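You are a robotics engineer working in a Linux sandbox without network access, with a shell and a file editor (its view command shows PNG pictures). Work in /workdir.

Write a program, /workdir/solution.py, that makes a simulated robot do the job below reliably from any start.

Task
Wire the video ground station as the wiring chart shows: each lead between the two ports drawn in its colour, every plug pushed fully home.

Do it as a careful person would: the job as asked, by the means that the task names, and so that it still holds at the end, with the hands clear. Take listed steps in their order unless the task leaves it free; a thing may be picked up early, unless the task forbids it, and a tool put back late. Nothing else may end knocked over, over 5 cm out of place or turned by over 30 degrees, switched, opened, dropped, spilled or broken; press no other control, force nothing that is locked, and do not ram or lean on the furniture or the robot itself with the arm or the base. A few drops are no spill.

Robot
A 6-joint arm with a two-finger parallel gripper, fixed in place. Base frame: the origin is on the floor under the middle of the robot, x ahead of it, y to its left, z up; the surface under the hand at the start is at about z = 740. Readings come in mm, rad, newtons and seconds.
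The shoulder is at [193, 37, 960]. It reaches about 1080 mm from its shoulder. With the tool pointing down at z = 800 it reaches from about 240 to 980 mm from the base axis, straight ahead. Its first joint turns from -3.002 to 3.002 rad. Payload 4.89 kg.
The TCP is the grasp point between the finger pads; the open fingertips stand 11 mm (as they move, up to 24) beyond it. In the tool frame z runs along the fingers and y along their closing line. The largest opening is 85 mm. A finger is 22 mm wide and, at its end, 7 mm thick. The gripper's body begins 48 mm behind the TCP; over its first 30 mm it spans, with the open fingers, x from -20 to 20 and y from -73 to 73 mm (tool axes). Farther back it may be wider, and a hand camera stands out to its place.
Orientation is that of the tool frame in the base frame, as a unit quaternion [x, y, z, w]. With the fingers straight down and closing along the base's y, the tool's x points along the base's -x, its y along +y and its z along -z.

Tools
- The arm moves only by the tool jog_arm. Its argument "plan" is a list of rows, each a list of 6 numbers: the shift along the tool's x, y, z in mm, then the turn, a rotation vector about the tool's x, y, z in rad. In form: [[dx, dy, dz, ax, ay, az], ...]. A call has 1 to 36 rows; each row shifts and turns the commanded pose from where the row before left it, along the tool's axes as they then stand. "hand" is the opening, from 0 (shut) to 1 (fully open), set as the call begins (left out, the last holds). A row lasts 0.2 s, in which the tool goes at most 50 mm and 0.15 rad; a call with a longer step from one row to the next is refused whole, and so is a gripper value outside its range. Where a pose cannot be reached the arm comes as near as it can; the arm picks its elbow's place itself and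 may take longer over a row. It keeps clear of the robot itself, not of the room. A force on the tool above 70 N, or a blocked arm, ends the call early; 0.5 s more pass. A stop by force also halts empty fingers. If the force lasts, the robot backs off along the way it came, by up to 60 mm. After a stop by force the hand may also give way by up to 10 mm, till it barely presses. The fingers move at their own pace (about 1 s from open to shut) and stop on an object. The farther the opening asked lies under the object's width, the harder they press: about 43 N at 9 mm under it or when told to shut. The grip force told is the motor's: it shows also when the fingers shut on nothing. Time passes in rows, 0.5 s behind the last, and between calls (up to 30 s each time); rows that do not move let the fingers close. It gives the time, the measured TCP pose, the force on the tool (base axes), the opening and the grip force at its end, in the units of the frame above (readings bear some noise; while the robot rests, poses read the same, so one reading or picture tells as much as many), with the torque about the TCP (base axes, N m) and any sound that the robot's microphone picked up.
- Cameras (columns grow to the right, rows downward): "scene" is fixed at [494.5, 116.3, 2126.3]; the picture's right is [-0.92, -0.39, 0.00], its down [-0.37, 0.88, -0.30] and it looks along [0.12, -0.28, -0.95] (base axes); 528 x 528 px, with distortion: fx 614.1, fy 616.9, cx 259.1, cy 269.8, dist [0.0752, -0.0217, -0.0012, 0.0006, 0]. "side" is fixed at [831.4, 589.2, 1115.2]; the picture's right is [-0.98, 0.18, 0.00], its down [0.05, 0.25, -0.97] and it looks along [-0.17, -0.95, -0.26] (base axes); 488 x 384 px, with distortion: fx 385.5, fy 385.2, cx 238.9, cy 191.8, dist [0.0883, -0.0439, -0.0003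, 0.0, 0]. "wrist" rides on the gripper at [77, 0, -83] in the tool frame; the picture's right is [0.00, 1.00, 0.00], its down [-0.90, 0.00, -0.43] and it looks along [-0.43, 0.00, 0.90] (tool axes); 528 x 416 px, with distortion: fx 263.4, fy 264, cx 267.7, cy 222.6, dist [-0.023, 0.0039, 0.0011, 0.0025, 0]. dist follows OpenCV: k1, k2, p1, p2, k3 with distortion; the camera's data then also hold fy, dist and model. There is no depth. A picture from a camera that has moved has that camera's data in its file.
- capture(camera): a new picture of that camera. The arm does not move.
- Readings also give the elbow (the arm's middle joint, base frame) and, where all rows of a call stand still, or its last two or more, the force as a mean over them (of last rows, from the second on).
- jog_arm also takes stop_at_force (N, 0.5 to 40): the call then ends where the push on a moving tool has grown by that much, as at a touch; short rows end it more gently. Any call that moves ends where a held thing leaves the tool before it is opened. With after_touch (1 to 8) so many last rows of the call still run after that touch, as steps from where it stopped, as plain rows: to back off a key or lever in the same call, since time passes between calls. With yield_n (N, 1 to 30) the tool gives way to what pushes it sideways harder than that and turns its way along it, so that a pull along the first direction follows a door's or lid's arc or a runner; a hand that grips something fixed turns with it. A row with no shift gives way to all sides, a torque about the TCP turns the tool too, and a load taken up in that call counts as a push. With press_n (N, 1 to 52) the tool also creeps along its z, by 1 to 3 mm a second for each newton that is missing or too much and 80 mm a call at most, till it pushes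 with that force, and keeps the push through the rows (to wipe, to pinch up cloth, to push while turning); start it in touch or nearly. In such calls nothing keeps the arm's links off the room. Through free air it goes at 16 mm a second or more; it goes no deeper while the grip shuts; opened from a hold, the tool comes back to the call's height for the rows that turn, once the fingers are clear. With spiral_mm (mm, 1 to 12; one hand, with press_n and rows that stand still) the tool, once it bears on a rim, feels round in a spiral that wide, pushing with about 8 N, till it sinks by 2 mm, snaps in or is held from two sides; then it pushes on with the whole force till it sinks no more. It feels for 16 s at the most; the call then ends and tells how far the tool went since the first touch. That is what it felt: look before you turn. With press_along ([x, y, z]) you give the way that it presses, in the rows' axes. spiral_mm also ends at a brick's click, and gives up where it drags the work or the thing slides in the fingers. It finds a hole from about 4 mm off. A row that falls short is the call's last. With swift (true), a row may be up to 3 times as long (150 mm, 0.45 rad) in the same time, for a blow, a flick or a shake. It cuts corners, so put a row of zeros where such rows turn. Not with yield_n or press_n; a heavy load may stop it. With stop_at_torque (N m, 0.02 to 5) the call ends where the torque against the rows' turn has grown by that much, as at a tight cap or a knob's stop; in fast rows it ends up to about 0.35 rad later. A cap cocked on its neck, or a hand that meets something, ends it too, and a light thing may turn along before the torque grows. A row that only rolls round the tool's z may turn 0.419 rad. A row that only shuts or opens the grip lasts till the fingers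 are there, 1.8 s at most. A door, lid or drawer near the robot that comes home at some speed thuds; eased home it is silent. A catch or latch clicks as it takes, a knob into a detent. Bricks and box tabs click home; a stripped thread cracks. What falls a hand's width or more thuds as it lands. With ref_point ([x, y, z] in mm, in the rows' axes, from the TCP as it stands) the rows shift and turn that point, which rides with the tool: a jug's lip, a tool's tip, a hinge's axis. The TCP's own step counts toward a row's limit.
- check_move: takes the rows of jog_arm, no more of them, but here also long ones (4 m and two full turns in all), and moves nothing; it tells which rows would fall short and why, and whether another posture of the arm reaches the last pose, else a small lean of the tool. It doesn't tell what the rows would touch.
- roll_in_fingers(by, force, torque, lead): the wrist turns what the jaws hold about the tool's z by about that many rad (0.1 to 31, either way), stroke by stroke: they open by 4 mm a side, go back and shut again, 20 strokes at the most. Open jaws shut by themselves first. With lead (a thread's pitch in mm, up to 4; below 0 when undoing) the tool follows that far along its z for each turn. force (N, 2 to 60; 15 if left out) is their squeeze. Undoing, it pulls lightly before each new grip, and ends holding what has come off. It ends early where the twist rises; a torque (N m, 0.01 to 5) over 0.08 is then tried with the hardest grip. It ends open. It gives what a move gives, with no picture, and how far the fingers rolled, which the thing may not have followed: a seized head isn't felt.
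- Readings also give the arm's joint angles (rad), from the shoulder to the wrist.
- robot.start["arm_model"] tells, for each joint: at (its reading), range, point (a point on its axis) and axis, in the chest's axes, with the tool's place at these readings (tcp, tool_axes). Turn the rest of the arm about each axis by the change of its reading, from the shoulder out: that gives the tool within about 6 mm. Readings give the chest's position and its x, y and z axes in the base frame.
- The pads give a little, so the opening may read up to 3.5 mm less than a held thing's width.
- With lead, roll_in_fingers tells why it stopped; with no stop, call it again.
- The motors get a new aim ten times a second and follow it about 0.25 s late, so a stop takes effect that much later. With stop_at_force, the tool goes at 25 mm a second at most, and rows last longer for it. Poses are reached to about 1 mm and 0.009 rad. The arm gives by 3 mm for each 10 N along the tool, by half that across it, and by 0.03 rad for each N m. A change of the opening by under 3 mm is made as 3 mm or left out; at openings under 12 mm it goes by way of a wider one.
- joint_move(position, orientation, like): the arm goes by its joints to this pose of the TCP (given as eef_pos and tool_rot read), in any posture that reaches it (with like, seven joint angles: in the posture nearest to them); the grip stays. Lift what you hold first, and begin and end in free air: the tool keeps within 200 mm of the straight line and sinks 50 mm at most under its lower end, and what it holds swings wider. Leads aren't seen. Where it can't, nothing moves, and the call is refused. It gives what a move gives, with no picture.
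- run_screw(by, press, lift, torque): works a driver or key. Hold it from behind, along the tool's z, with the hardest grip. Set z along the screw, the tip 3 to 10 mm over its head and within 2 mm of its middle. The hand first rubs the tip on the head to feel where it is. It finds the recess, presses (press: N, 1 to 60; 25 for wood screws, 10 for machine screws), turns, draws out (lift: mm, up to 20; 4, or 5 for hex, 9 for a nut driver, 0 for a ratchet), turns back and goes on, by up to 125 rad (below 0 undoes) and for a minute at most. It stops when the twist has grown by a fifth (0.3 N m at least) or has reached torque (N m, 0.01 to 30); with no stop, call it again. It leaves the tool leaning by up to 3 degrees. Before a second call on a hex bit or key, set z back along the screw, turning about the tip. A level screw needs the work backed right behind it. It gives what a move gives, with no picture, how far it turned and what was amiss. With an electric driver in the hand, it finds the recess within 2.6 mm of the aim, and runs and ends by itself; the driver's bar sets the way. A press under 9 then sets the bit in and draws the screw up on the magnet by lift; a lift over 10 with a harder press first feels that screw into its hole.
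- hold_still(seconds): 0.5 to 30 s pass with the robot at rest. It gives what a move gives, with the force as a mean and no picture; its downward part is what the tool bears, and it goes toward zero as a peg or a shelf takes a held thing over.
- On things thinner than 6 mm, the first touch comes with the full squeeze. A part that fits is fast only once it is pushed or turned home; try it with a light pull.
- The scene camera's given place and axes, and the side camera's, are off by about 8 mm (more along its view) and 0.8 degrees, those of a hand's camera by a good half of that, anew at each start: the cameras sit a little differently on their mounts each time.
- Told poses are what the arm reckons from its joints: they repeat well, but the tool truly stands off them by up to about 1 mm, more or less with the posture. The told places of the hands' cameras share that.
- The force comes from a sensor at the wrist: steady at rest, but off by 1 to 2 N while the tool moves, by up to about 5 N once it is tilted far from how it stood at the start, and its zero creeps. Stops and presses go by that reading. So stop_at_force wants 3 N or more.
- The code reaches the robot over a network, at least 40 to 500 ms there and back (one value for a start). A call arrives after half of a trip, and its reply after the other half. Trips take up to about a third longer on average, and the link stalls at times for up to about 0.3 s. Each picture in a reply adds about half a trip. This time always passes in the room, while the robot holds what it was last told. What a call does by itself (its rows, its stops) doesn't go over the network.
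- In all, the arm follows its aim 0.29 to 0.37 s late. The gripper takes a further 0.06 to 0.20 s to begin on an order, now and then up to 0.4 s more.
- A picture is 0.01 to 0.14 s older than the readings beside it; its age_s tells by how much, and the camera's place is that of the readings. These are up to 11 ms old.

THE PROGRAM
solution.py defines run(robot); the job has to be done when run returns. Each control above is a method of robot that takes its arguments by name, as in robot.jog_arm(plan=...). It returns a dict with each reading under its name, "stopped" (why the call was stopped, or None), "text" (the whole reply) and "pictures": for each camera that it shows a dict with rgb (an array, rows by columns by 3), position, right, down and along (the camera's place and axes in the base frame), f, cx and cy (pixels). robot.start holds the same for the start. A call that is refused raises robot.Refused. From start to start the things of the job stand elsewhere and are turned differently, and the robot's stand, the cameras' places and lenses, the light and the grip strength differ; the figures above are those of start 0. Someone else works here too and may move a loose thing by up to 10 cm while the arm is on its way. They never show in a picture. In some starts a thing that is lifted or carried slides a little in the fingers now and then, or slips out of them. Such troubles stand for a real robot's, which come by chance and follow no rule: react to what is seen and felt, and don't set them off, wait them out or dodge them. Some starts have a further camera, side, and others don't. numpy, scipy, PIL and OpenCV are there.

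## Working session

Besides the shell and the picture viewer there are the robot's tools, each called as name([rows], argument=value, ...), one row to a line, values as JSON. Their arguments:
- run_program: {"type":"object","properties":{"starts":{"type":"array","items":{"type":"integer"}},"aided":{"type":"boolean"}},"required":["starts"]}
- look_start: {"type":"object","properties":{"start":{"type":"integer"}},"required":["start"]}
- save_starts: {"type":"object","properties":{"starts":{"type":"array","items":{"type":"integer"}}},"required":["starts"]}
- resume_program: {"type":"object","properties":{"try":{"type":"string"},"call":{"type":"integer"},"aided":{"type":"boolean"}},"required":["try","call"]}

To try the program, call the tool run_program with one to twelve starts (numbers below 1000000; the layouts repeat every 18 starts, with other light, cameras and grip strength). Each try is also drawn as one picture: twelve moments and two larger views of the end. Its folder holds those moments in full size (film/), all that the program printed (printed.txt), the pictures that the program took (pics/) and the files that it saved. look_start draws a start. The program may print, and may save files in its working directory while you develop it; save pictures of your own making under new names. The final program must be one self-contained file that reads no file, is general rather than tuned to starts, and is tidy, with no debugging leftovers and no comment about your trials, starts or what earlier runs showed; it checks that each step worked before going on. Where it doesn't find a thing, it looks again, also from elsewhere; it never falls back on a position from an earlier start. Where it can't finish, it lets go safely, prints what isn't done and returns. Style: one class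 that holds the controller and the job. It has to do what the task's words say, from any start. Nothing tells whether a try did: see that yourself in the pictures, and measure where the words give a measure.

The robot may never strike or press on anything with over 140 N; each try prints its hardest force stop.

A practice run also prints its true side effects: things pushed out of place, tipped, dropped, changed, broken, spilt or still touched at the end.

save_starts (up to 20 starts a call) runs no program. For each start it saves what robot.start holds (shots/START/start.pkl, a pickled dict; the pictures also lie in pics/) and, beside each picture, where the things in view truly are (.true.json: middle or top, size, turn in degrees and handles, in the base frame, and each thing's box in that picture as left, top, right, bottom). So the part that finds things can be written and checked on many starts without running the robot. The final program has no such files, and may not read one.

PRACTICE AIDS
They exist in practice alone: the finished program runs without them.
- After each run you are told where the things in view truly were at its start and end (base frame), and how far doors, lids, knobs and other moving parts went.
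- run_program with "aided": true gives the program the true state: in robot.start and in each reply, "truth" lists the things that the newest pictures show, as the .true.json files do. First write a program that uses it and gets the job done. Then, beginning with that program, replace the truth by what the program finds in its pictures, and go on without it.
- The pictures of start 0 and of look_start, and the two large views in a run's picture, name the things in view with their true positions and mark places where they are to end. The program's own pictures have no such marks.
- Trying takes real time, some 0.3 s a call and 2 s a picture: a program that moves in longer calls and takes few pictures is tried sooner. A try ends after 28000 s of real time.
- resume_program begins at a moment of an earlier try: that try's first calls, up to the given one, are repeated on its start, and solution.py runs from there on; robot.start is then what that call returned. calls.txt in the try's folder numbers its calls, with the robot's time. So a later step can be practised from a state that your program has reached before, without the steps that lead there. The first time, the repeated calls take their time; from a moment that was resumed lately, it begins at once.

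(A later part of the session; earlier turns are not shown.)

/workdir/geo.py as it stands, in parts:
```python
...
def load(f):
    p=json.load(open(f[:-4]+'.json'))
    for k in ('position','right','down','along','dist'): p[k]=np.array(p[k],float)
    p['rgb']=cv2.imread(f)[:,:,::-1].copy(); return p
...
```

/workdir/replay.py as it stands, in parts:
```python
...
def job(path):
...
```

View /workdir/v/a.png

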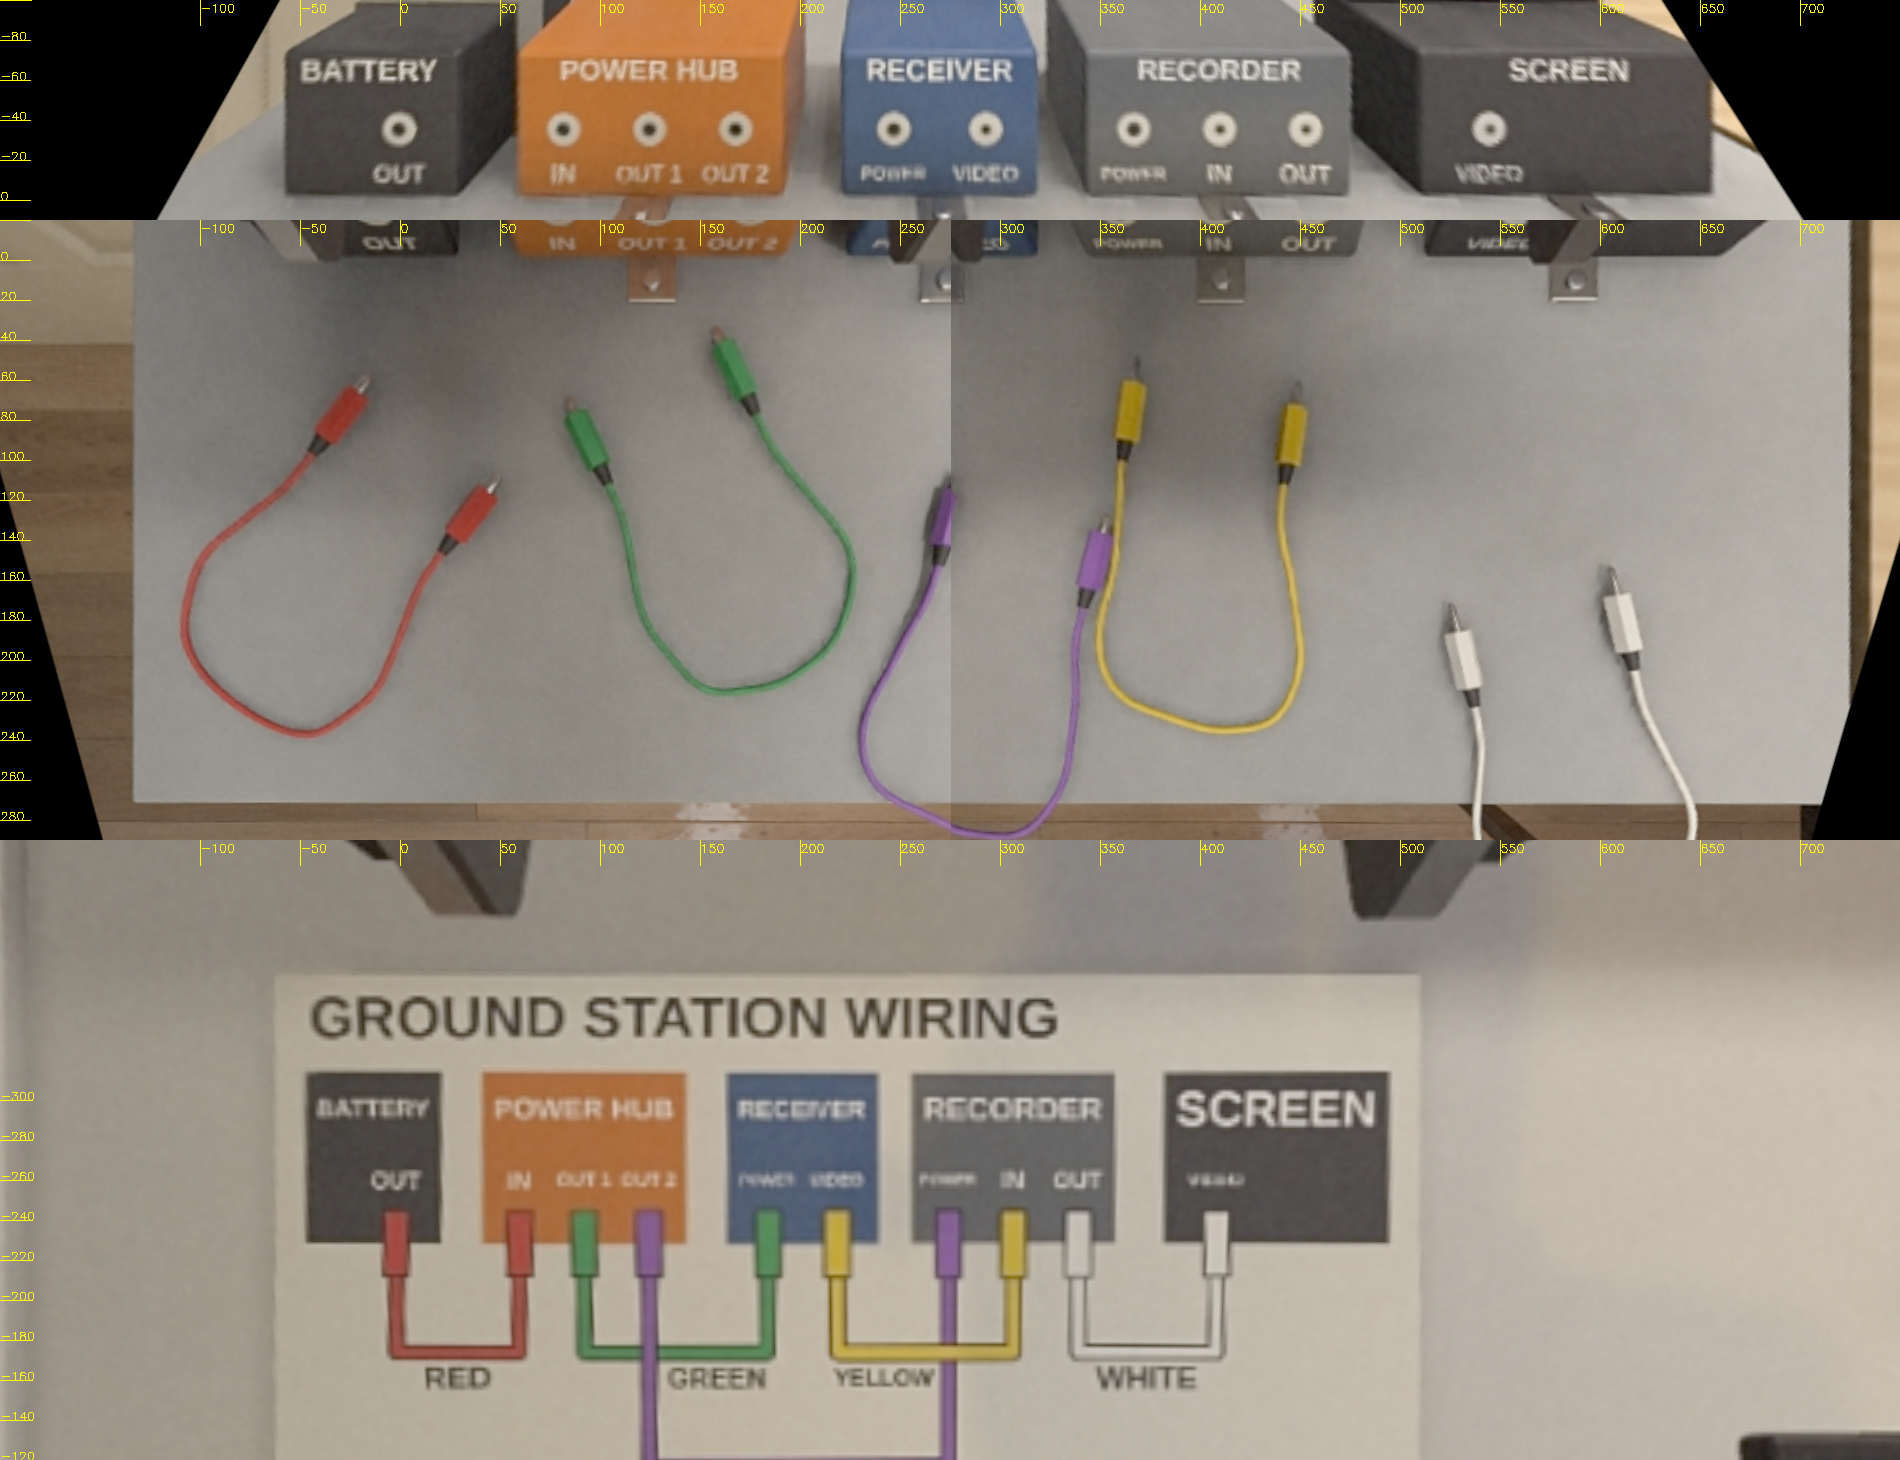

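View /workdir/v/b.png

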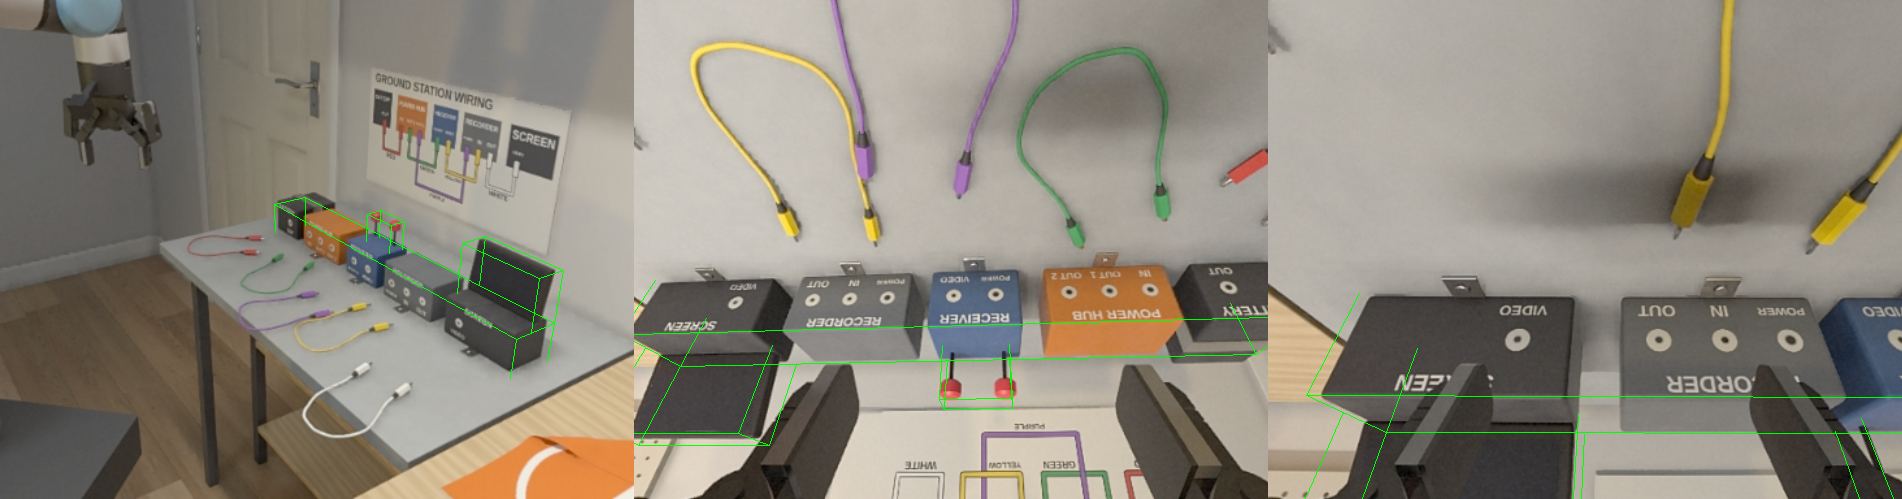

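```bash
cd /workdir && cat src/a_base.py && cat src/b_station.py
```

```text
"""Wire the video ground station as the chart on the wall shows."""
import itertools

import cv2
import numpy as np
from scipy.optimize import least_squares
from scipy.spatial.transform import Rotation

# All lengths are in mm, angles in rad and forces in N.
UP = np.array([0.0, 0.0, 1.0])
NOMINAL_TABLE = 740.0

# The station: where the ports lie along the row of devices, from the battery to the screen.
PORT_NAMES = ["battery OUT", "hub IN", "hub OUT 1", "hub OUT 2", "receiver POWER", "receiver VIDEO",
              "recorder POWER", "recorder IN", "recorder OUT", "screen VIDEO"]
PORT_ALONG = np.array([0.0, 82.0, 125.0, 168.0, 247.0, 293.0, 367.0, 410.0, 453.0, 545.0])
PORT_HEIGHT = 36.0
RING_RADIUS = 8.5
DEVICE_HEIGHT = 73.0


class GroundStationJob:
    """The arm's controller, its eyes and the wiring job."""

    def __init__(self, robot):
        self.robot = robot
        self.reading = robot.start
        self.arm = robot.start["arm_model"]
        self.aim = self.pose()
        self.table = NOMINAL_TABLE
        self.mount_error = np.zeros(6)
        camera = robot.start["pictures"]["wrist"]
        position, axes = self.pose()
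        self.mount = (axes.T @ (camera["position"] - position), axes.T @ self.view_of(camera)["axes"])
        self.origin = self.along = self.inward = self.heading = self.ports = None

    # ------------------------------------------------------------------ moving

    def pose(self):
        return np.array(self.reading["eef_pos"], float), Rotation.from_quat(self.reading["tool_rot"]).as_matrix()

    @staticmethod
    def level(angle):
        return np.array([np.cos(angle), np.sin(angle), 0.0])

    def hand_axes(self, heading, tilt=0.0, roll=0.0):
        """Tool axes with the fingers down and the hand camera looking along the heading."""
        ahead = self.level(heading)
        axes = np.column_stack([-ahead, np.cross(UP, ahead), -UP])
        return axes @ Rotation.from_euler("XY", [roll, -tilt]).as_matrix()

    def jog(self, rows, **options):
        """Run rows on the arm and keep track of the commanded pose."""
        self.reading = self.robot.jog_arm(plan=np.asarray(rows, float).tolist(), **options)
        position, axes = self.aim
        for row in rows:
            position = position + axes @ row[:3]
            axes = axes @ Rotation.from_rotvec(row[3:]).as_matrix()
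        self.aim = self.pose() if self.reading["stopped"] else (position, axes)
        return not self.reading["stopped"]

    def move(self, *poses, step=40.0, rest=0, **options):
        """Go through poses on straight lines; False if the arm was stopped on the way."""
        rows = []
        position, axes = self.aim
        for goal, goal_axes in poses:
            turn = Rotation.from_matrix(axes.T @ goal_axes).as_rotvec()
            count = int(np.ceil(max(np.linalg.norm(goal - position) / step, np.linalg.norm(turn) / 0.145, 1)))
            for _ in range(count):
                rows.append(np.r_[axes.T @ (goal - position), turn] / count)
                axes = axes @ Rotation.from_rotvec(turn / count).as_matrix()
            position = goal
        rows += [np.zeros(6)] * rest
        return all(self.jog(rows[k:k + 36], **options) for k in range(0, len(rows), 36))

    def can_reach(self, position, axes):
        """Whether the arm gets to this pose with its elbow still a little bent."""
        arm = self.arm
        chest = np.array(self.robot.start["chest position"], float)
        start, limits = np.array(arm["at"]), np.array(arm["range"])
        angles = np.array(self.reading["joint angles"], float)
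        for _ in range(40):
            turn, shift, joints = np.eye(3), np.zeros(3), []
            for point, axis, change in zip(arm["point"], arm["axis"], angles - start):
                joints.append((turn @ point + shift, turn @ axis))
                step = Rotation.from_rotvec(np.multiply(axis, change)).as_matrix()
                shift, turn = shift + turn @ (point - step @ point), turn @ step
            tcp = turn @ arm["tcp"] + shift
            twist = Rotation.from_matrix(axes @ (turn @ np.transpose(arm["tool_axes"])).T).as_rotvec()
            error = np.r_[position - chest - tcp, 300 * twist]
            if np.linalg.norm(error) < 0.5:
                return True
            slopes = np.array([np.r_[np.cross(axis, tcp - point), 300 * axis] for point, axis in joints])
            change = slopes @ np.linalg.solve(slopes.T @ slopes + 25 * np.eye(6), error)
            angles = np.clip(angles + change * min(1, 0.4 / np.abs(change).max()), limits[:, 0], limits[:, 1])
            angles[3] = max(angles[3], 0.3)
        return False

    def place(self, along, out, height):
        """A point given along the row of ports, out from the devices' faces and over the table."""
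        return np.r_[(self.origin + along * self.along - out * self.inward)[:2], self.table + height]

    def station_coordinates(self, points):
        offset = points - self.origin
        return offset @ self.along, -(offset @ self.inward), points[..., 2] - self.table

    def look_from(self, along, out, height, turn=0.0, tilt=0.0, hand=1.0):
        """Take a hand picture from this place, or from the nearest one that the arm reaches."""
        position, axes = self.place(along, out, height), self.hand_axes(self.heading + turn, tilt)
        for _ in range(20):
            if self.can_reach(position, axes):
                break
            position[:2] *= 0.98
        self.move((position, axes), step=48, hand=hand)
        return self.capture()

    # ------------------------------------------------------------------ cameras

    @staticmethod
    def view_of(picture):
        return {"rgb": picture["rgb"], "position": np.array(picture["position"], float),
                "axes": np.column_stack([picture["right"], picture["down"], picture["along"]]),
                "focal": np.array([picture["f"], picture.get("fy", picture["f"])]),
                "centre": np.array([picture["cx"], picture["cy"]]),
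                "dist": np.array(picture.get("dist", np.zeros(5)), float)}

    def capture(self, camera="wrist"):
        view = self.view_of(self.robot.capture(camera=camera)["pictures"][camera])
        if camera != "wrist":
            return view
        axes = view["axes"] @ self.mount[1].T
        view.update(told=(view["position"], view["axes"]), tool=(view["position"] - axes @ self.mount[0], axes),
                    opening=self.reading["width"])
        return self.remounted(view, self.mount_error)

    @staticmethod
    def remounted(view, error):
        """A hand camera's view, corrected for how the camera truly sits on its mount."""
        position, axes = view["told"]
        return {**view, "position": position + axes @ error[:3],
                "axes": axes @ Rotation.from_rotvec(error[3:]).as_matrix()}

    @staticmethod
    def project(view, points):
        local = (points - view["position"]) @ view["axes"]
        depth = np.maximum(local[..., 2], 1.0)
        x, y = local[..., 0] / depth, local[..., 1] / depth
        k1, k2, p1, p2, k3 = view["dist"]
        r2 = np.minimum(x * x + y * y, 2.5)
        gain = 1 + r2 * (k1 + r2 * (k2 + r2 * k3))
        bent = np.stack([x * gain + 2 * p1 * x * y + p2 * (r2 + 2 * x * x),
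                         y * gain + p1 * (r2 + 2 * y * y) + 2 * p2 * x * y], -1)
        return bent * view["focal"] + view["centre"]

    @staticmethod
    def meet(view, points, on, normal):
        """Where the camera's rays through these points meet a plane."""
        rays = points - view["position"]
        return view["position"] + rays * ((on - view["position"]) @ normal / (rays @ normal))[..., None]

    @staticmethod
    def grid(origin, right, down, columns, rows):
        return origin + columns[None, :, None] * right + rows[:, None, None] * down

    def sample(self, view, points, image=None):
        """What a view shows at a grid of points; 0 outside the picture."""
        image = view["rgb"] if image is None else image
        pixels = self.project(view, points).astype(np.float32)
        return cv2.remap(image.astype(np.float32), pixels, None, cv2.INTER_LINEAR)

    # ------------------------------------------------------------------ the station

    def set_station(self, origin, along):
        self.origin, self.along = origin, along / np.linalg.norm(along)
        self.inward = np.cross(UP, self.along)
        self.heading = np.arctan2(self.inward[1], self.inward[0])

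    def spot_station(self, view):
        """Rough places of the station: an orange hub with a blue receiver beside it, nearest first."""
        cell = 5.0
        span = np.arange(-1300, 1300, cell)
        points = self.grid((self.table + DEVICE_HEIGHT) * UP, np.eye(3)[0], np.eye(3)[1], span, span)
        image = cv2.GaussianBlur(self.sample(view, points), (0, 0), 1.0) + 2

        def blobs(mask, least, most):
            mask = cv2.morphologyEx(mask.astype(np.uint8), cv2.MORPH_OPEN, np.ones((7, 7)))
            count, labels = cv2.connectedComponents(mask)
            return [points[labels == k].mean(0) for k in range(1, count)
                    if least < (labels == k).sum() * cell ** 2 < most]

        red, green, blue = np.moveaxis(image, -1, 0)
        found = []
        for hub in blobs((red > 1.55 * green) & (green > 1.25 * blue) & (red > 3 * blue), 6000, 24000):
            around = np.linalg.norm(points - hub, axis=-1) < 200
            blueness = np.log(blue / red)
            navy = around & (blueness > max(np.median(blueness[around]) + 0.35, -0.1)) & (blue > 0.95 * green)
            for receiver in blobs(navy, 2500, 16000):
                gap = np.linalg.norm(receiver - hub)
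                along = (receiver - hub) / gap
                if 115 < gap < 180 and np.cross(UP, along) @ hub > 0:
                    found.append((hub - PORT_ALONG[2] * along - 35 * np.cross(UP, along), along))
        return sorted(found, key=lambda guess: np.linalg.norm(guess[0] + PORT_ALONG[5] * guess[1]))

    def ring_likeness(self, view, points, cell):
        """How much each point of a grid on the devices' faces looks like the middle of a port's ring."""
        span = np.arange(-12, 12.1, cell)
        radius = np.hypot(*np.meshgrid(span, span))
        ring = cv2.GaussianBlur(((radius < RING_RADIUS) & (radius > 2.8)).astype(np.float32), (0, 0), 0.7 / cell)
        image = np.sqrt(self.sample(view, points, view["rgb"].min(2)))
        border = len(span) // 2
        return np.pad(cv2.matchTemplate(image, ring, cv2.TM_CCOEFF_NORMED), border)

    def match_row(self, view):
        """Fit the row of ports to the rings that a view shows; False if they aren't there."""
        points = self.grid(self.place(0, 0, PORT_HEIGHT), self.along, UP, np.arange(-120, 670.0), np.arange(-70, 70.0))
        likeness = self.ring_likeness(view, points, 1.0)
        peaks = (likeness > 0.55) & (likeness == cv2.dilate(likeness, np.ones((13, 13))))
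        rings = self.meet(view, points[peaks], (self.table + PORT_HEIGHT) * UP, UP)
        weights, best, matches = likeness[peaks] ** 2, 0, []
        for (a, first), (b, second) in itertools.permutations(enumerate(rings), 2):
            gap = np.linalg.norm(second - first)
            along = (second - first) / gap
            if gap < 150 or along @ self.along < 0.95:
                continue
            for i, j in np.argwhere(np.abs(PORT_ALONG - PORT_ALONG[:, None] - gap) < 0.04 * gap):
                row = first + np.outer(PORT_ALONG - PORT_ALONG[i], along) * gap / (PORT_ALONG[j] - PORT_ALONG[i])
                misses = np.linalg.norm(row[:, None] - rings, axis=-1)
                fits = [(k, m.argmin()) for k, m in enumerate(misses) if m.min() < 5]
                score = sum(weights[m] for _, m in fits)
                if score > best:
                    best, matches = score, fits
        if len(matches) < 6:
            return False
        ports, seen = np.transpose(matches)
        along = np.polyfit(PORT_ALONG[ports], rings[seen], 1)[0]
        along /= np.linalg.norm(along)
        self.set_station(rings[seen].mean(0) - PORT_ALONG[ports].mean() * along, along)
        self.ports = self.origin + np.outer(PORT_ALONG, self.along)
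        return True

    def find_station(self):
        view = self.view_of(self.robot.start["pictures"]["scene"])
        for swing in (0.5, -1.0, 0.5, 0.0):
            for origin, along in self.spot_station(view):
                self.set_station(origin, along)
                for out, height, tilt in ((200, 220, 0.5), (260, 250, 0.6)):
                    wide = self.look_from(270, out, height, tilt=tilt)
                    if self.match_row(wide):
                        return wide
            position = Rotation.from_rotvec(swing * UP).apply(self.aim[0])
            position = np.r_[position[:2] * 480 / np.linalg.norm(position[:2]), self.table + 330]
            self.move((position, self.hand_axes(np.arctan2(position[1], position[0]))))
            view = self.capture("scene")
        raise RuntimeError("the ground station was not found")

    def find_ring(self, view, near, reach):
        """The middle of the port's ring that a view shows near a point of the faces, or None."""
        span = np.arange(-reach - 12, reach + 12.1, 0.5)
        points = self.grid(near, self.along, UP, span, span)
        likeness = self.ring_likeness(view, points, 0.5)
        if likeness.max() < 0.72:
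            return None
        middle = points[np.unravel_index(likeness.argmax(), likeness.shape)]
        angles = np.linspace(0, 2 * np.pi, 36, endpoint=False)
        spokes = np.outer(np.cos(angles), self.along) + np.outer(np.sin(angles), UP)
        radii = np.linspace(5.5, 11.5, 25)
        for _ in range(2):
            profiles = self.sample(view, middle + spokes[:, None] * radii[:, None], view["rgb"].min(2))
            inside, outside = profiles[:, :5].mean(1), profiles[:, -5:].mean(1)
            shares = (profiles - outside[:, None]) / np.maximum(inside - outside, 1)[:, None]
            edges = radii[0] + 0.25 * (np.clip(shares, -0.2, 1.2).sum(1) - 0.5)
            fit = least_squares(lambda c: edges - c[0] * np.cos(angles) - c[1] * np.sin(angles) - c[2],
                                [0, 0, RING_RADIUS], loss="cauchy", f_scale=0.2)
            middle = middle + fit.x[0] * self.along + fit.x[1] * UP
        return middle if (np.abs(fit.fun) < 0.6).mean() > 0.8 else None

    def fit_ports(self, views):
        """Solve for the ports and the hand camera's mounting error; gives how often each port was seen."""
        for reach in (14, 6, 3):
            seen = []
            for view in views:
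                true = self.remounted(view, self.mount_error)
                rings = {k: self.find_ring(true, port, reach) for k, port in enumerate(self.ports)}
                rings = {k: self.project(true, ring) for k, ring in rings.items() if ring is not None}
                if rings:
                    seen.append((view, list(rings), np.array(list(rings.values()))))

            def misfit(x):
                ports, wobble = x[6:36].reshape(10, 3), x[36:].reshape(-1, 3)
                parts = [x[:3] / 4, x[3:6] / 0.008, wobble.ravel() / 0.25, (ports - self.ports).ravel() / 10,
                         (ports[:, 2] - ports[:, 2].mean()) / 0.3,
                         [(ports[:, 2].mean() - self.table - PORT_HEIGHT) / 0.5]]
                for (view, indices, pixels), shift in zip(seen, wobble):
                    true = self.remounted(view, x[:6])
                    parts.append((self.project(true, ports[indices] + shift) - pixels).ravel() / 0.15)
                return np.concatenate(parts)

            start = np.r_[self.mount_error, self.ports.ravel(), np.zeros(3 * len(seen))]
            fit = least_squares(misfit, start, loss="soft_l1", x_scale="jac", max_nfev=25)
            self.mount_error, self.ports = fit.x[:6], fit.x[6:36].reshape(10, 3)
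            along = np.polyfit(PORT_ALONG, self.ports * [1, 1, 0], 1)[0]
            self.set_station(self.ports.mean(0) - PORT_ALONG.mean() * along, along)
        self.fit = fit #DEV
        return np.bincount([k for _, indices, _ in seen for k in indices], minlength=10)

    def survey(self):
        """Find every port to a fraction of a millimetre."""
        views = [self.find_station()]
        views.append(self.look_from(70, 100, 110, tilt=0.5))
        views.append(self.look_from(250, 55, 125, turn=0.9))
        views.append(self.look_from(270, 70, 100, tilt=0.3))
        views.append(self.look_from(290, 55, 125, turn=-0.9))
        views.append(self.look_from(480, 100, 110, tilt=0.5))
        sightings = self.fit_ports(views)
        print('sightings', sightings, 'mount', self.mount_error.round(3).tolist(), 'cost %.1f heading %.2f' % (self.fit.cost, np.degrees(self.heading)), self.ports[0].round(1)) #DEV
        for out, height in ((90, 100), (140, 130)):
            if sightings.min() < 2:
                views += [self.look_from(PORT_ALONG[k], out, height, tilt=0.2) for k in np.flatnonzero(sightings < 2)]
                sightings = self.fit_ports(views)
        if sightings.min() < 2:
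            raise RuntimeError(f"the port {PORT_NAMES[sightings.argmin()]} was not found")
```

```bash
cd /workdir && cat src/z_collect.py src/harness.py replay.py mont.py; ls; ls runs
```

```text
    def run(self):
        self.survey()
        self.look_from(430, 110, 220, tilt=-0.15)
        self.look_from(110, 110, 220, tilt=-0.15)
        self.look_from(272, 130, 260, tilt=1.25)
        for t in [t for t in self.robot.start['truth'] if 'plug' in t['name']][1::2]:
            h = np.radians(t['yaw'] + 90)
            a, o, _ = self.station_coordinates(np.array(t['centre']) + 30 * self.level(h))
            self.look_from(a, o, 110, turn=h - self.heading, tilt=-0.0)


def run(robot):
    GroundStationJob(robot).run()


_run = run


def run(robot):
    import pickle, time, traceback
    log = []

    class Spy:
        start = robot.start
        Refused = robot.Refused

        def __getattr__(self, name):
            def call(**kw):
                r = getattr(robot, name)(**kw)
                log.append((name, kw, r))
                if name == 'jog_arm' and (r['stopped'] and 'as much as was asked' not in r['stopped'] or r.get('heard')):
                    print('    [%d] %.0fs' % (len(log), r['clock']), r['stopped'], r.get('heard'))
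                return r
            return call
    spy = Spy()
    spy.log = log
    try:
        _run(spy)
    finally:
        pickle.dump((robot.start, log), open('log.pkl', 'wb'))
        print('cpu', time.process_time())
"""Offline: rebuild a job with its calibration from a logged try."""
import pickle, os, numpy as np, importlib
import solution as S
class Replay:
    class Refused(Exception): pass
        s.start,s.log=pickle.load(open(path+'/log.pkl','rb')); s.k=0
    def __getattr__(s,name):
        def call(**kw):
            while s.log[s.k][0]!=name: s.k+=1
            s.k+=1; return s.log[s.k-1][2]
        return call
def job(path):
    r=Replay(path); j=S.GroundStationJob(r)
    c=path+'/calib.pkl'
    if os.path.exists(c): d=pickle.load(open(c,'rb'))
    else:
        j.survey(); d={k:getattr(j,k) for k in ('mount_error','ports','origin','along','inward','heading','table')}; pickle.dump(d,open(c,'wb'))
    j.__dict__.update(d)
    views={}
    for k,(n,kw,res) in enumerate(r.log):
        if n=='jog_arm': j.reading=res
        if n=='capture' and 'wrist' in res['pictures']:
            r.k=k; v=j.capture(); v['truth']=res.get('truth'); views[k+1]=v
    return j,views
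import sys, cv2, numpy as np
def mont(files, cols, scale, out):
    ims=[cv2.imread(f) for f in files]
    h=max(i.shape[0] for i in ims); w=max(i.shape[1] for i in ims)
    rows=(len(ims)+cols-1)//cols
    M=np.zeros((rows*h,cols*w,3),np.uint8)
    for k,i in enumerate(ims):
        M[k//cols*h:k//cols*h+i.shape[0],k%cols*w:k%cols*w+i.shape[1]]=i
    M=cv2.resize(M,None,fx=scale,fy=scale,interpolation=cv2.INTER_CUBIC if scale>1 else cv2.INTER_AREA)
    cv2.imwrite(out,M)
if __name__=='__main__':
    mont(sys.argv[4:],int(sys.argv[2]),float(sys.argv[3]),sys.argv[1])
dev.py
exp.py
geo.py
mont.py
pics
replay.py
runs
shots
solution.py
src
start0
t1.py
t2.py
t3.py
t4.py
t5.py
t6.py
v
002_start0
003_start0
004_start0
005_start0
006_start0
006_start1
006_start2
006_start4
007_start12
007_start14
007_start16
007_start21
007_start5
007_start6
007_start7
007_start8
```

```bash
cd /workdir && cat > t7.py <<'E'
import replay, numpy as np, cv2
ims=[]
for s in (5,14):
    j,V=replay.job(f'runs/007_start{s}')
    ks=sorted(V); print(ks)
    for k in ks[6:8]+ks[9:11]: ims.append(V[k]['rgb'][...,::-1])
M=np.vstack([np.hstack(ims[0:2]),np.hstack(ims[2:4]),np.hstack(ims[4:6])])
cv2.imwrite('v/a.png',M)
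print(V[ks[6]]['truth'])
E
python t7.py
```

```text
[2, 4, 6, 8, 10, 12, 14, 16, 18, 20, 22, 24, 26, 28]
[2, 4, 6, 8, 10, 12, 14, 16, 18, 20, 22, 24, 26, 28]
[{'name': 'red lead', 'centre': [828.0, -88.0, 742.0], 'corners': [[781.0, -53.0, 742.0], [798.0, -166.0, 746.0], [877.0, -155.0, 746.0], [858.0, -43.0, 742.0]], 'top_z': 746.0}, {'name': 'red plug', 'centre': [880.0, -177.0, 746.0], 'size': [13.0, 11.0, 48.0], 'yaw': -172.0, 'tilt': 90, 'foot_top_z': [740.0, 751.0]}, {'name': 'red plug', 'centre': [801.0, -187.0, 746.0], 'size': [13.0, 11.0, 48.0], 'yaw': -172.0, 'tilt': 90, 'foot_top_z': [740.0, 751.0]}, {'name': 'green lead', 'centre': [683.0, -259.0, 742.0], 'corners': [[655.0, -210.0, 742.0], [635.0, -283.0, 742.0], [739.0, -322.0, 746.0], [765.0, -246.0, 746.0]], 'top_z': 746.0}, {'name': 'green plug', 'centre': [786.0, -253.0, 746.0], 'size': [13.0, 11.0, 48.0], 'yaw': -109.0, 'tilt': 90, 'foot_top_z': [740.0, 751.0]}, {'name': 'green plug', 'centre': [759.0, -329.0, 746.0], 'size': [13.0, 11.0, 48.0], 'yaw': -109.0, 'tilt': 90, 'foot_top_z': [740.0, 751.0]}, {'name': 'purple lead', 'centre': [550.0, -290.0, 742.0], 'corners': [[495.0, -272.0, 742.0], [553.0, -374.0, 746.0], [622.0, -333.0, 746.0], [570.0, -236.0, 742.0]], 'top_z': 746.0}, {'name': 'purple plug', 'centre': [633.0, -352.0, 746.0], 'size': [13.0, 11.0, 48.0], 'yaw': -150.0, 'tilt': 90, 'foot_top_z': [740.0, 751.0]}, {'name': 'purple plug', 'centre': [564.0, -392.0, 746.0], 'size': [13.0, 11.0, 48.0], 'yaw': -150.0, 'tilt': 90, 'foot_top_z': [740.0, 751.0]}, {'name': 'yellow lead', 'centre': [507.0, -408.0, 742.0], 'corners': [[447.0, -399.0, 742.0], [526.0, -486.0, 746.0], [590.0, -438.0, 746.0], [516.0, -355.0, 742.0]], 'top_z': 746.0}, {'name': 'yellow plug', 'centre': [605.0, -457.0, 746.0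], 'size': [13.0, 11.0, 52.0], 'yaw': -143.0, 'tilt': 90, 'foot_top_z': [740.0, 751.0]}, {'name': 'yellow plug', 'centre': [540.0, -505.0, 746.0], 'size': [13.0, 11.0, 52.0], 'yaw': -143.0, 'tilt': 90, 'foot_top_z': [740.0, 751.0]}, {'name': 'white lead', 'centre': [300.0, -470.0, 740.0], 'corners': [[289.0, -415.0, 734.0], [248.0, -479.0, 737.0], [341.0, -543.0, 746.0], [384.0, -475.0, 746.0]], 'top_z': 746.0}, {'name': 'white plug', 'centre': [404.0, -487.0, 746.0], 'size': [13.0, 11.0, 52.0], 'yaw': -122.0, 'tilt': 90, 'foot_top_z': [740.0, 751.0]}, {'name': 'white plug', 'centre': [362.0, -555.0, 746.0], 'size': [13.0, 11.0, 52.0], 'yaw': -122.0, 'tilt': 90, 'foot_top_z': [740.0, 751.0]}]
```

View /workdir/v/a.png

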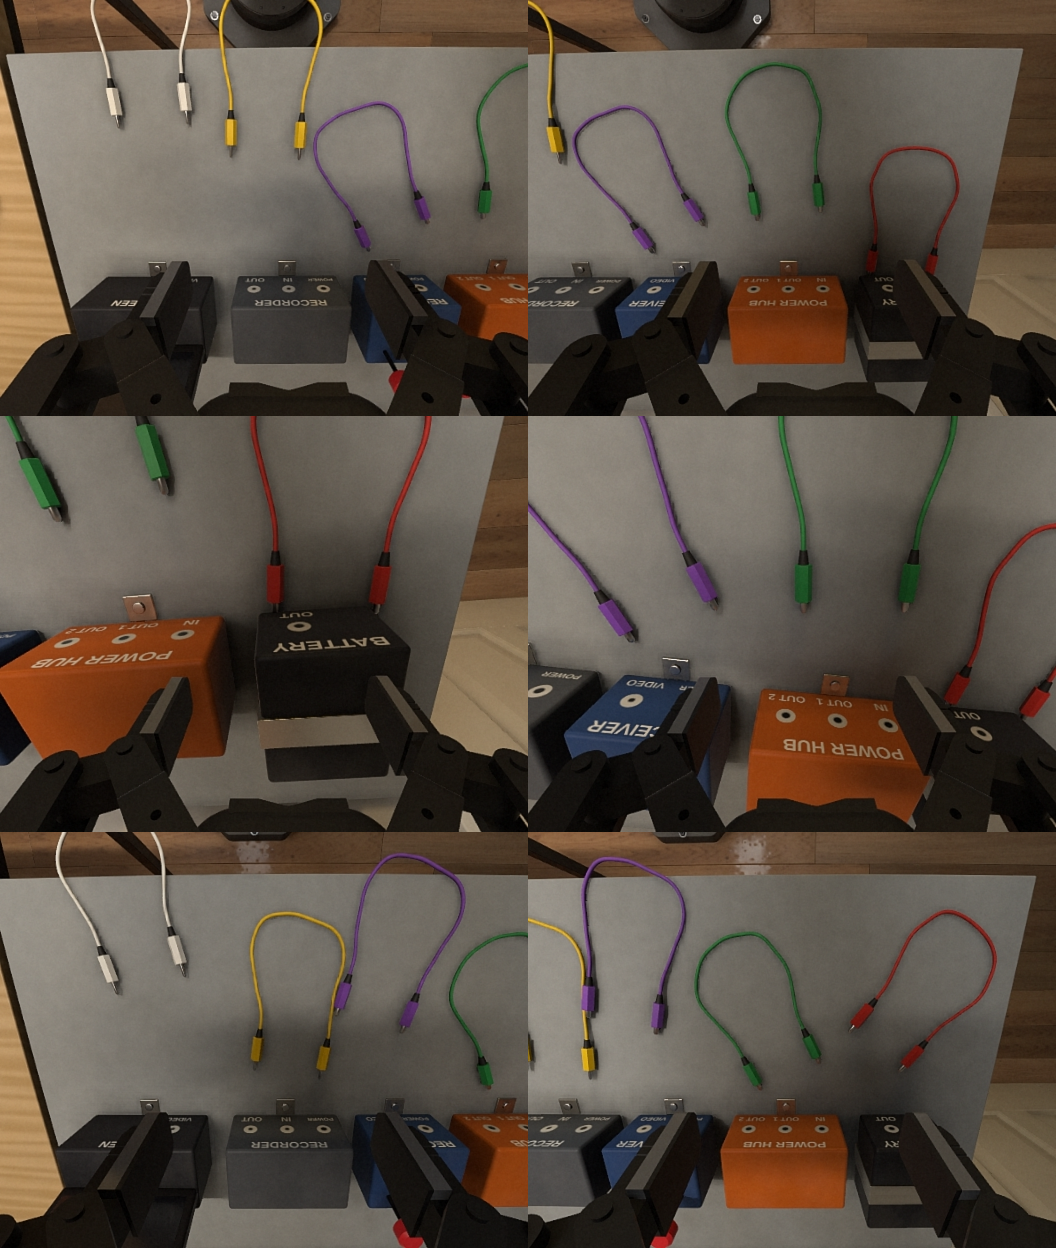

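```bash
cd /workdir && ls shots shots/0 shots/0/pics; python - <<'E'
import json,glob
t=json.load(open(glob.glob('shots/0/**/*scene*.true.json',recursive=True)[0]))
for x in t if isinstance(t,list) else t.items(): print(str(x)[:330])
E
```

```text
shots:
0
1
10
11
12
13
14
15
16
17
2
3
4
5
6
7
8
9

shots/0:
pics
start.pkl

shots/0/pics:
000_scene.json
000_scene.png
000_scene.true.json
000_side.json
000_side.png
000_side.true.json
000_wrist.json
000_wrist.png
000_wrist.true.json
('time_s', 0.0)
('things', [{'name': 'red lead', 'centre': [706.0, -25.0, 743.0], 'corners': [[649.0, -17.0, 745.0], [717.0, -108.0, 746.0], [781.0, -62.0, 746.0], [712.0, 29.0, 742.0]], 'top_z': 746.0, 'box': [174, 326, 222, 385]}, {'name': 'red plug', 'centre': [794.0, -79.0, 746.0], 'size': [13.0, 11.0, 48.0], 'yaw': -144.0, 'tilt': 90, 'foo
```

```bash
cd /workdir && python - <<'E'
import json,glob
t=json.load(open('shots/0/pics/000_scene.true.json'))['things']
for x in t: 
    x.pop('box',None); print(str(x)[:260])
E
```

```text
{'name': 'red lead', 'centre': [706.0, -25.0, 743.0], 'corners': [[649.0, -17.0, 745.0], [717.0, -108.0, 746.0], [781.0, -62.0, 746.0], [712.0, 29.0, 742.0]], 'top_z': 746.0}
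{'name': 'red plug', 'centre': [794.0, -79.0, 746.0], 'size': [13.0, 11.0, 48.0], 'yaw': -144.0, 'tilt': 90, 'foot_top_z': [740.0, 751.0]}
{'name': 'red plug', 'centre': [729.0, -126.0, 746.0], 'size': [13.0, 11.0, 48.0], 'yaw': -145.0, 'tilt': 90, 'foot_top_z': [740.0, 751.0]}
{'name': 'green lead', 'centre': [692.0, -89.0, 742.0], 'corners': [[686.0, -33.0, 742.0], [639.0, -93.0, 742.0], [719.0, -168.0, 746.0], [773.0, -109.0, 746.0]], 'top_z': 746.0}
{'name': 'green plug', 'centre': [789.0, -124.0, 746.0], 'size': [13.0, 11.0, 48.0], 'yaw': -132.0, 'tilt': 90, 'foot_top_z': [740.0, 751.0]}
{'name': 'green plug', 'centre': [735.0, -183.0, 746.0], 'size': [13.0, 11.0, 48.0], 'yaw': -132.0, 'tilt': 90, 'foot_top_z': [740.0, 751.0]}
{'name': 'purple lead', 'centre': [545.0, -205.0, 742.0], 'corners': [[520.0, -153.0, 742.0], [493.0, -232.0, 742.0], [607.0, -262.0, 746.0], [626.0, -184.0, 746.0]], 'top_z': 746.0}
{'name': 'purple plug', 'centre': [647.0, -189.0, 746.0], 'size': [13.0, 11.0, 48.0], 'yaw': -104.0, 'tilt': 90, 'foot_top_z': [740.0, 751.0]}
{'name': 'purple plug', 'centre': [628.0, -267.0, 746.0], 'size': [13.0, 11.0, 48.0], 'yaw': -104.0, 'tilt': 90, 'foot_top_z': [740.0, 751.0]}
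{'name': 'yellow lead', 'centre': [440.0, -290.0, 742.0], 'corners': [[445.0, -232.0, 742.0], [382.0, -287.0, 742.0], [465.0, -370.0, 746.0], [521.0, -312.0, 746.0]], 'top_z': 746.0}
{'name': 'yellow plug', 'centre': [538.0, -329.0, 746.0], 'size': [13.0, 11.0, 52.0], 'yaw': -134.0, 'tilt': 90, 'foot_top_z': [740.0, 751.0]}
{'name': 'yellow plug', 'centre': [483.0, -387.0, 746.0], 'size': [13.0, 11.0, 52.0], 'yaw': -134.0, 'tilt': 90, 'foot_top_z': [740.0, 751.0]}
{'name': 'white lead', 'centre': [324.0, -353.0, 742.0], 'corners': [[271.0, -345.0, 741.0], [334.0, -436.0, 746.0], [399.0, -389.0, 746.0], [330.0, -296.0, 741.0]], 'top_z': 746.0}
{'name': 'white plug', 'centre': [413.0, -409.0, 746.0], 'size': [13.0, 11.0, 52.0], 'yaw': -145.0, 'tilt': 90, 'foot_top_z': [740.0, 751.0]}
{'name': 'white plug', 'centre': [348.0, -455.0, 746.0], 'size': [13.0, 11.0, 52.0], 'yaw': -145.0, 'tilt': 90, 'foot_top_z': [740.0, 751.0]}
```

```bash
cd /workdir && cat geo.py | head -60; cat t5.py | head -50
```

```text
import numpy as np, cv2, pickle
def rays(p,uv):
    uv=np.asarray(uv,float).reshape(-1,1,2)
    K=np.array([[p['f'],0,p['cx']],[0,p['fy'],p['cy']],[0,0,1.]])
    n=cv2.undistortPoints(uv,K,np.array(p['dist'],float)).reshape(-1,2)
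    d=n[:,:1]*p['right']+n[:,1:]*p['down']+p['along']
    return d
def onz(p,uv,z):
    d=rays(p,uv); return p['position']+d*((z-p['position'][2])/d[:,2:3])
import json,glob
def load(f):
    p=json.load(open(f[:-4]+'.json'))
    for k in ('position','right','down','along','dist'): p[k]=np.array(p[k],float)
    p['rgb']=cv2.imread(f)[:,:,::-1].copy(); return p
def rings(p):
    g=cv2.GaussianBlur(p['rgb'].min(2).astype(np.float32),(0,0),0.6)
    g=cv2.resize(g,None,fx=3,fy=3,interpolation=cv2.INTER_CUBIC)
    k=cv2.getStructuringElement(cv2.MORPH_RECT,(45,45))
    hi=cv2.dilate(g,k); lo=cv2.morphologyEx(g,cv2.MORPH_OPEN,k)
    m=((g>(hi+lo)/2)&(hi-lo>25)).astype(np.uint8)
    cs,h=cv2.findContours(m,cv2.RETR_CCOMP,cv2.CHAIN_APPROX_NONE)
    out=[]
    for i,c in enumerate(cs):
        if h[0,i,3]>=0 or h[0,i,2]<0 or len(c)<30: continue
        e=cv2.fitEllipse(c); A=cv2.contourArea(c)
        ch=cs[h[0,i,2]]; a=cv2.contourArea(ch)
        if a<4 : continue
        M=cv2.moments(ch); hc=np.array([M['m10'],M['m01']])/M['m00']
        fill=A/(np.pi/4*e[1][0]*e[1][1])
        if abs(fill-1)>0.03 or a/A>0.27 or np.linalg.norm(hc-e[0])>0.08*min(e[1]): continue
        out.append(((np.array(e[0])+.5)/3-.5,(hc+.5)/3-.5,np.array(e[1])/3,a/A))
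    return out
def project(p,P):
    q=(P-p['position'])@np.c_[p['right'],p['down'],p['along']]
    z=np.maximum(q[...,2],1.); x=q[...,0]/z; y=q[...,1]/z
    k1,k2,p1,p2,k3=p['dist']; r2=np.minimum(x*x+y*y,4); g=1+r2*(k1+r2*(k2+r2*k3))
    return np.stack([p['f']*(x*g+2*p1*x*y+p2*(r2+2*x*x))+p['cx'],p['fy']*(y*g+p1*(r2+2*y*y)+2*p2*x*y)+p['cy']],-1)
import pickle, numpy as np, time
import solution as S
class R: pass
for s in range(18):
    r=R(); r.start=pickle.load(open(f'shots/{s}/start.pkl','rb'))
    j=S.GroundStationJob(r); t=time.time()
    g=j.spot_station(j.view_of(r.start['pictures']['scene']))
    print(s,[(o.round(),round(np.degrees(np.arctan2(a[1],a[0])))) for o,a in g],round(time.time()-t,2),j.mount[0].round(1))
t=time.time()
print([j.can_reach(np.array([x,-180,795.]),j.hand_axes(-.78)) for x in range(900,1000,10)],time.time()-t)
print(j.hand_axes(0,0.3,0),j.hand_axes(0,0,0.3))
```

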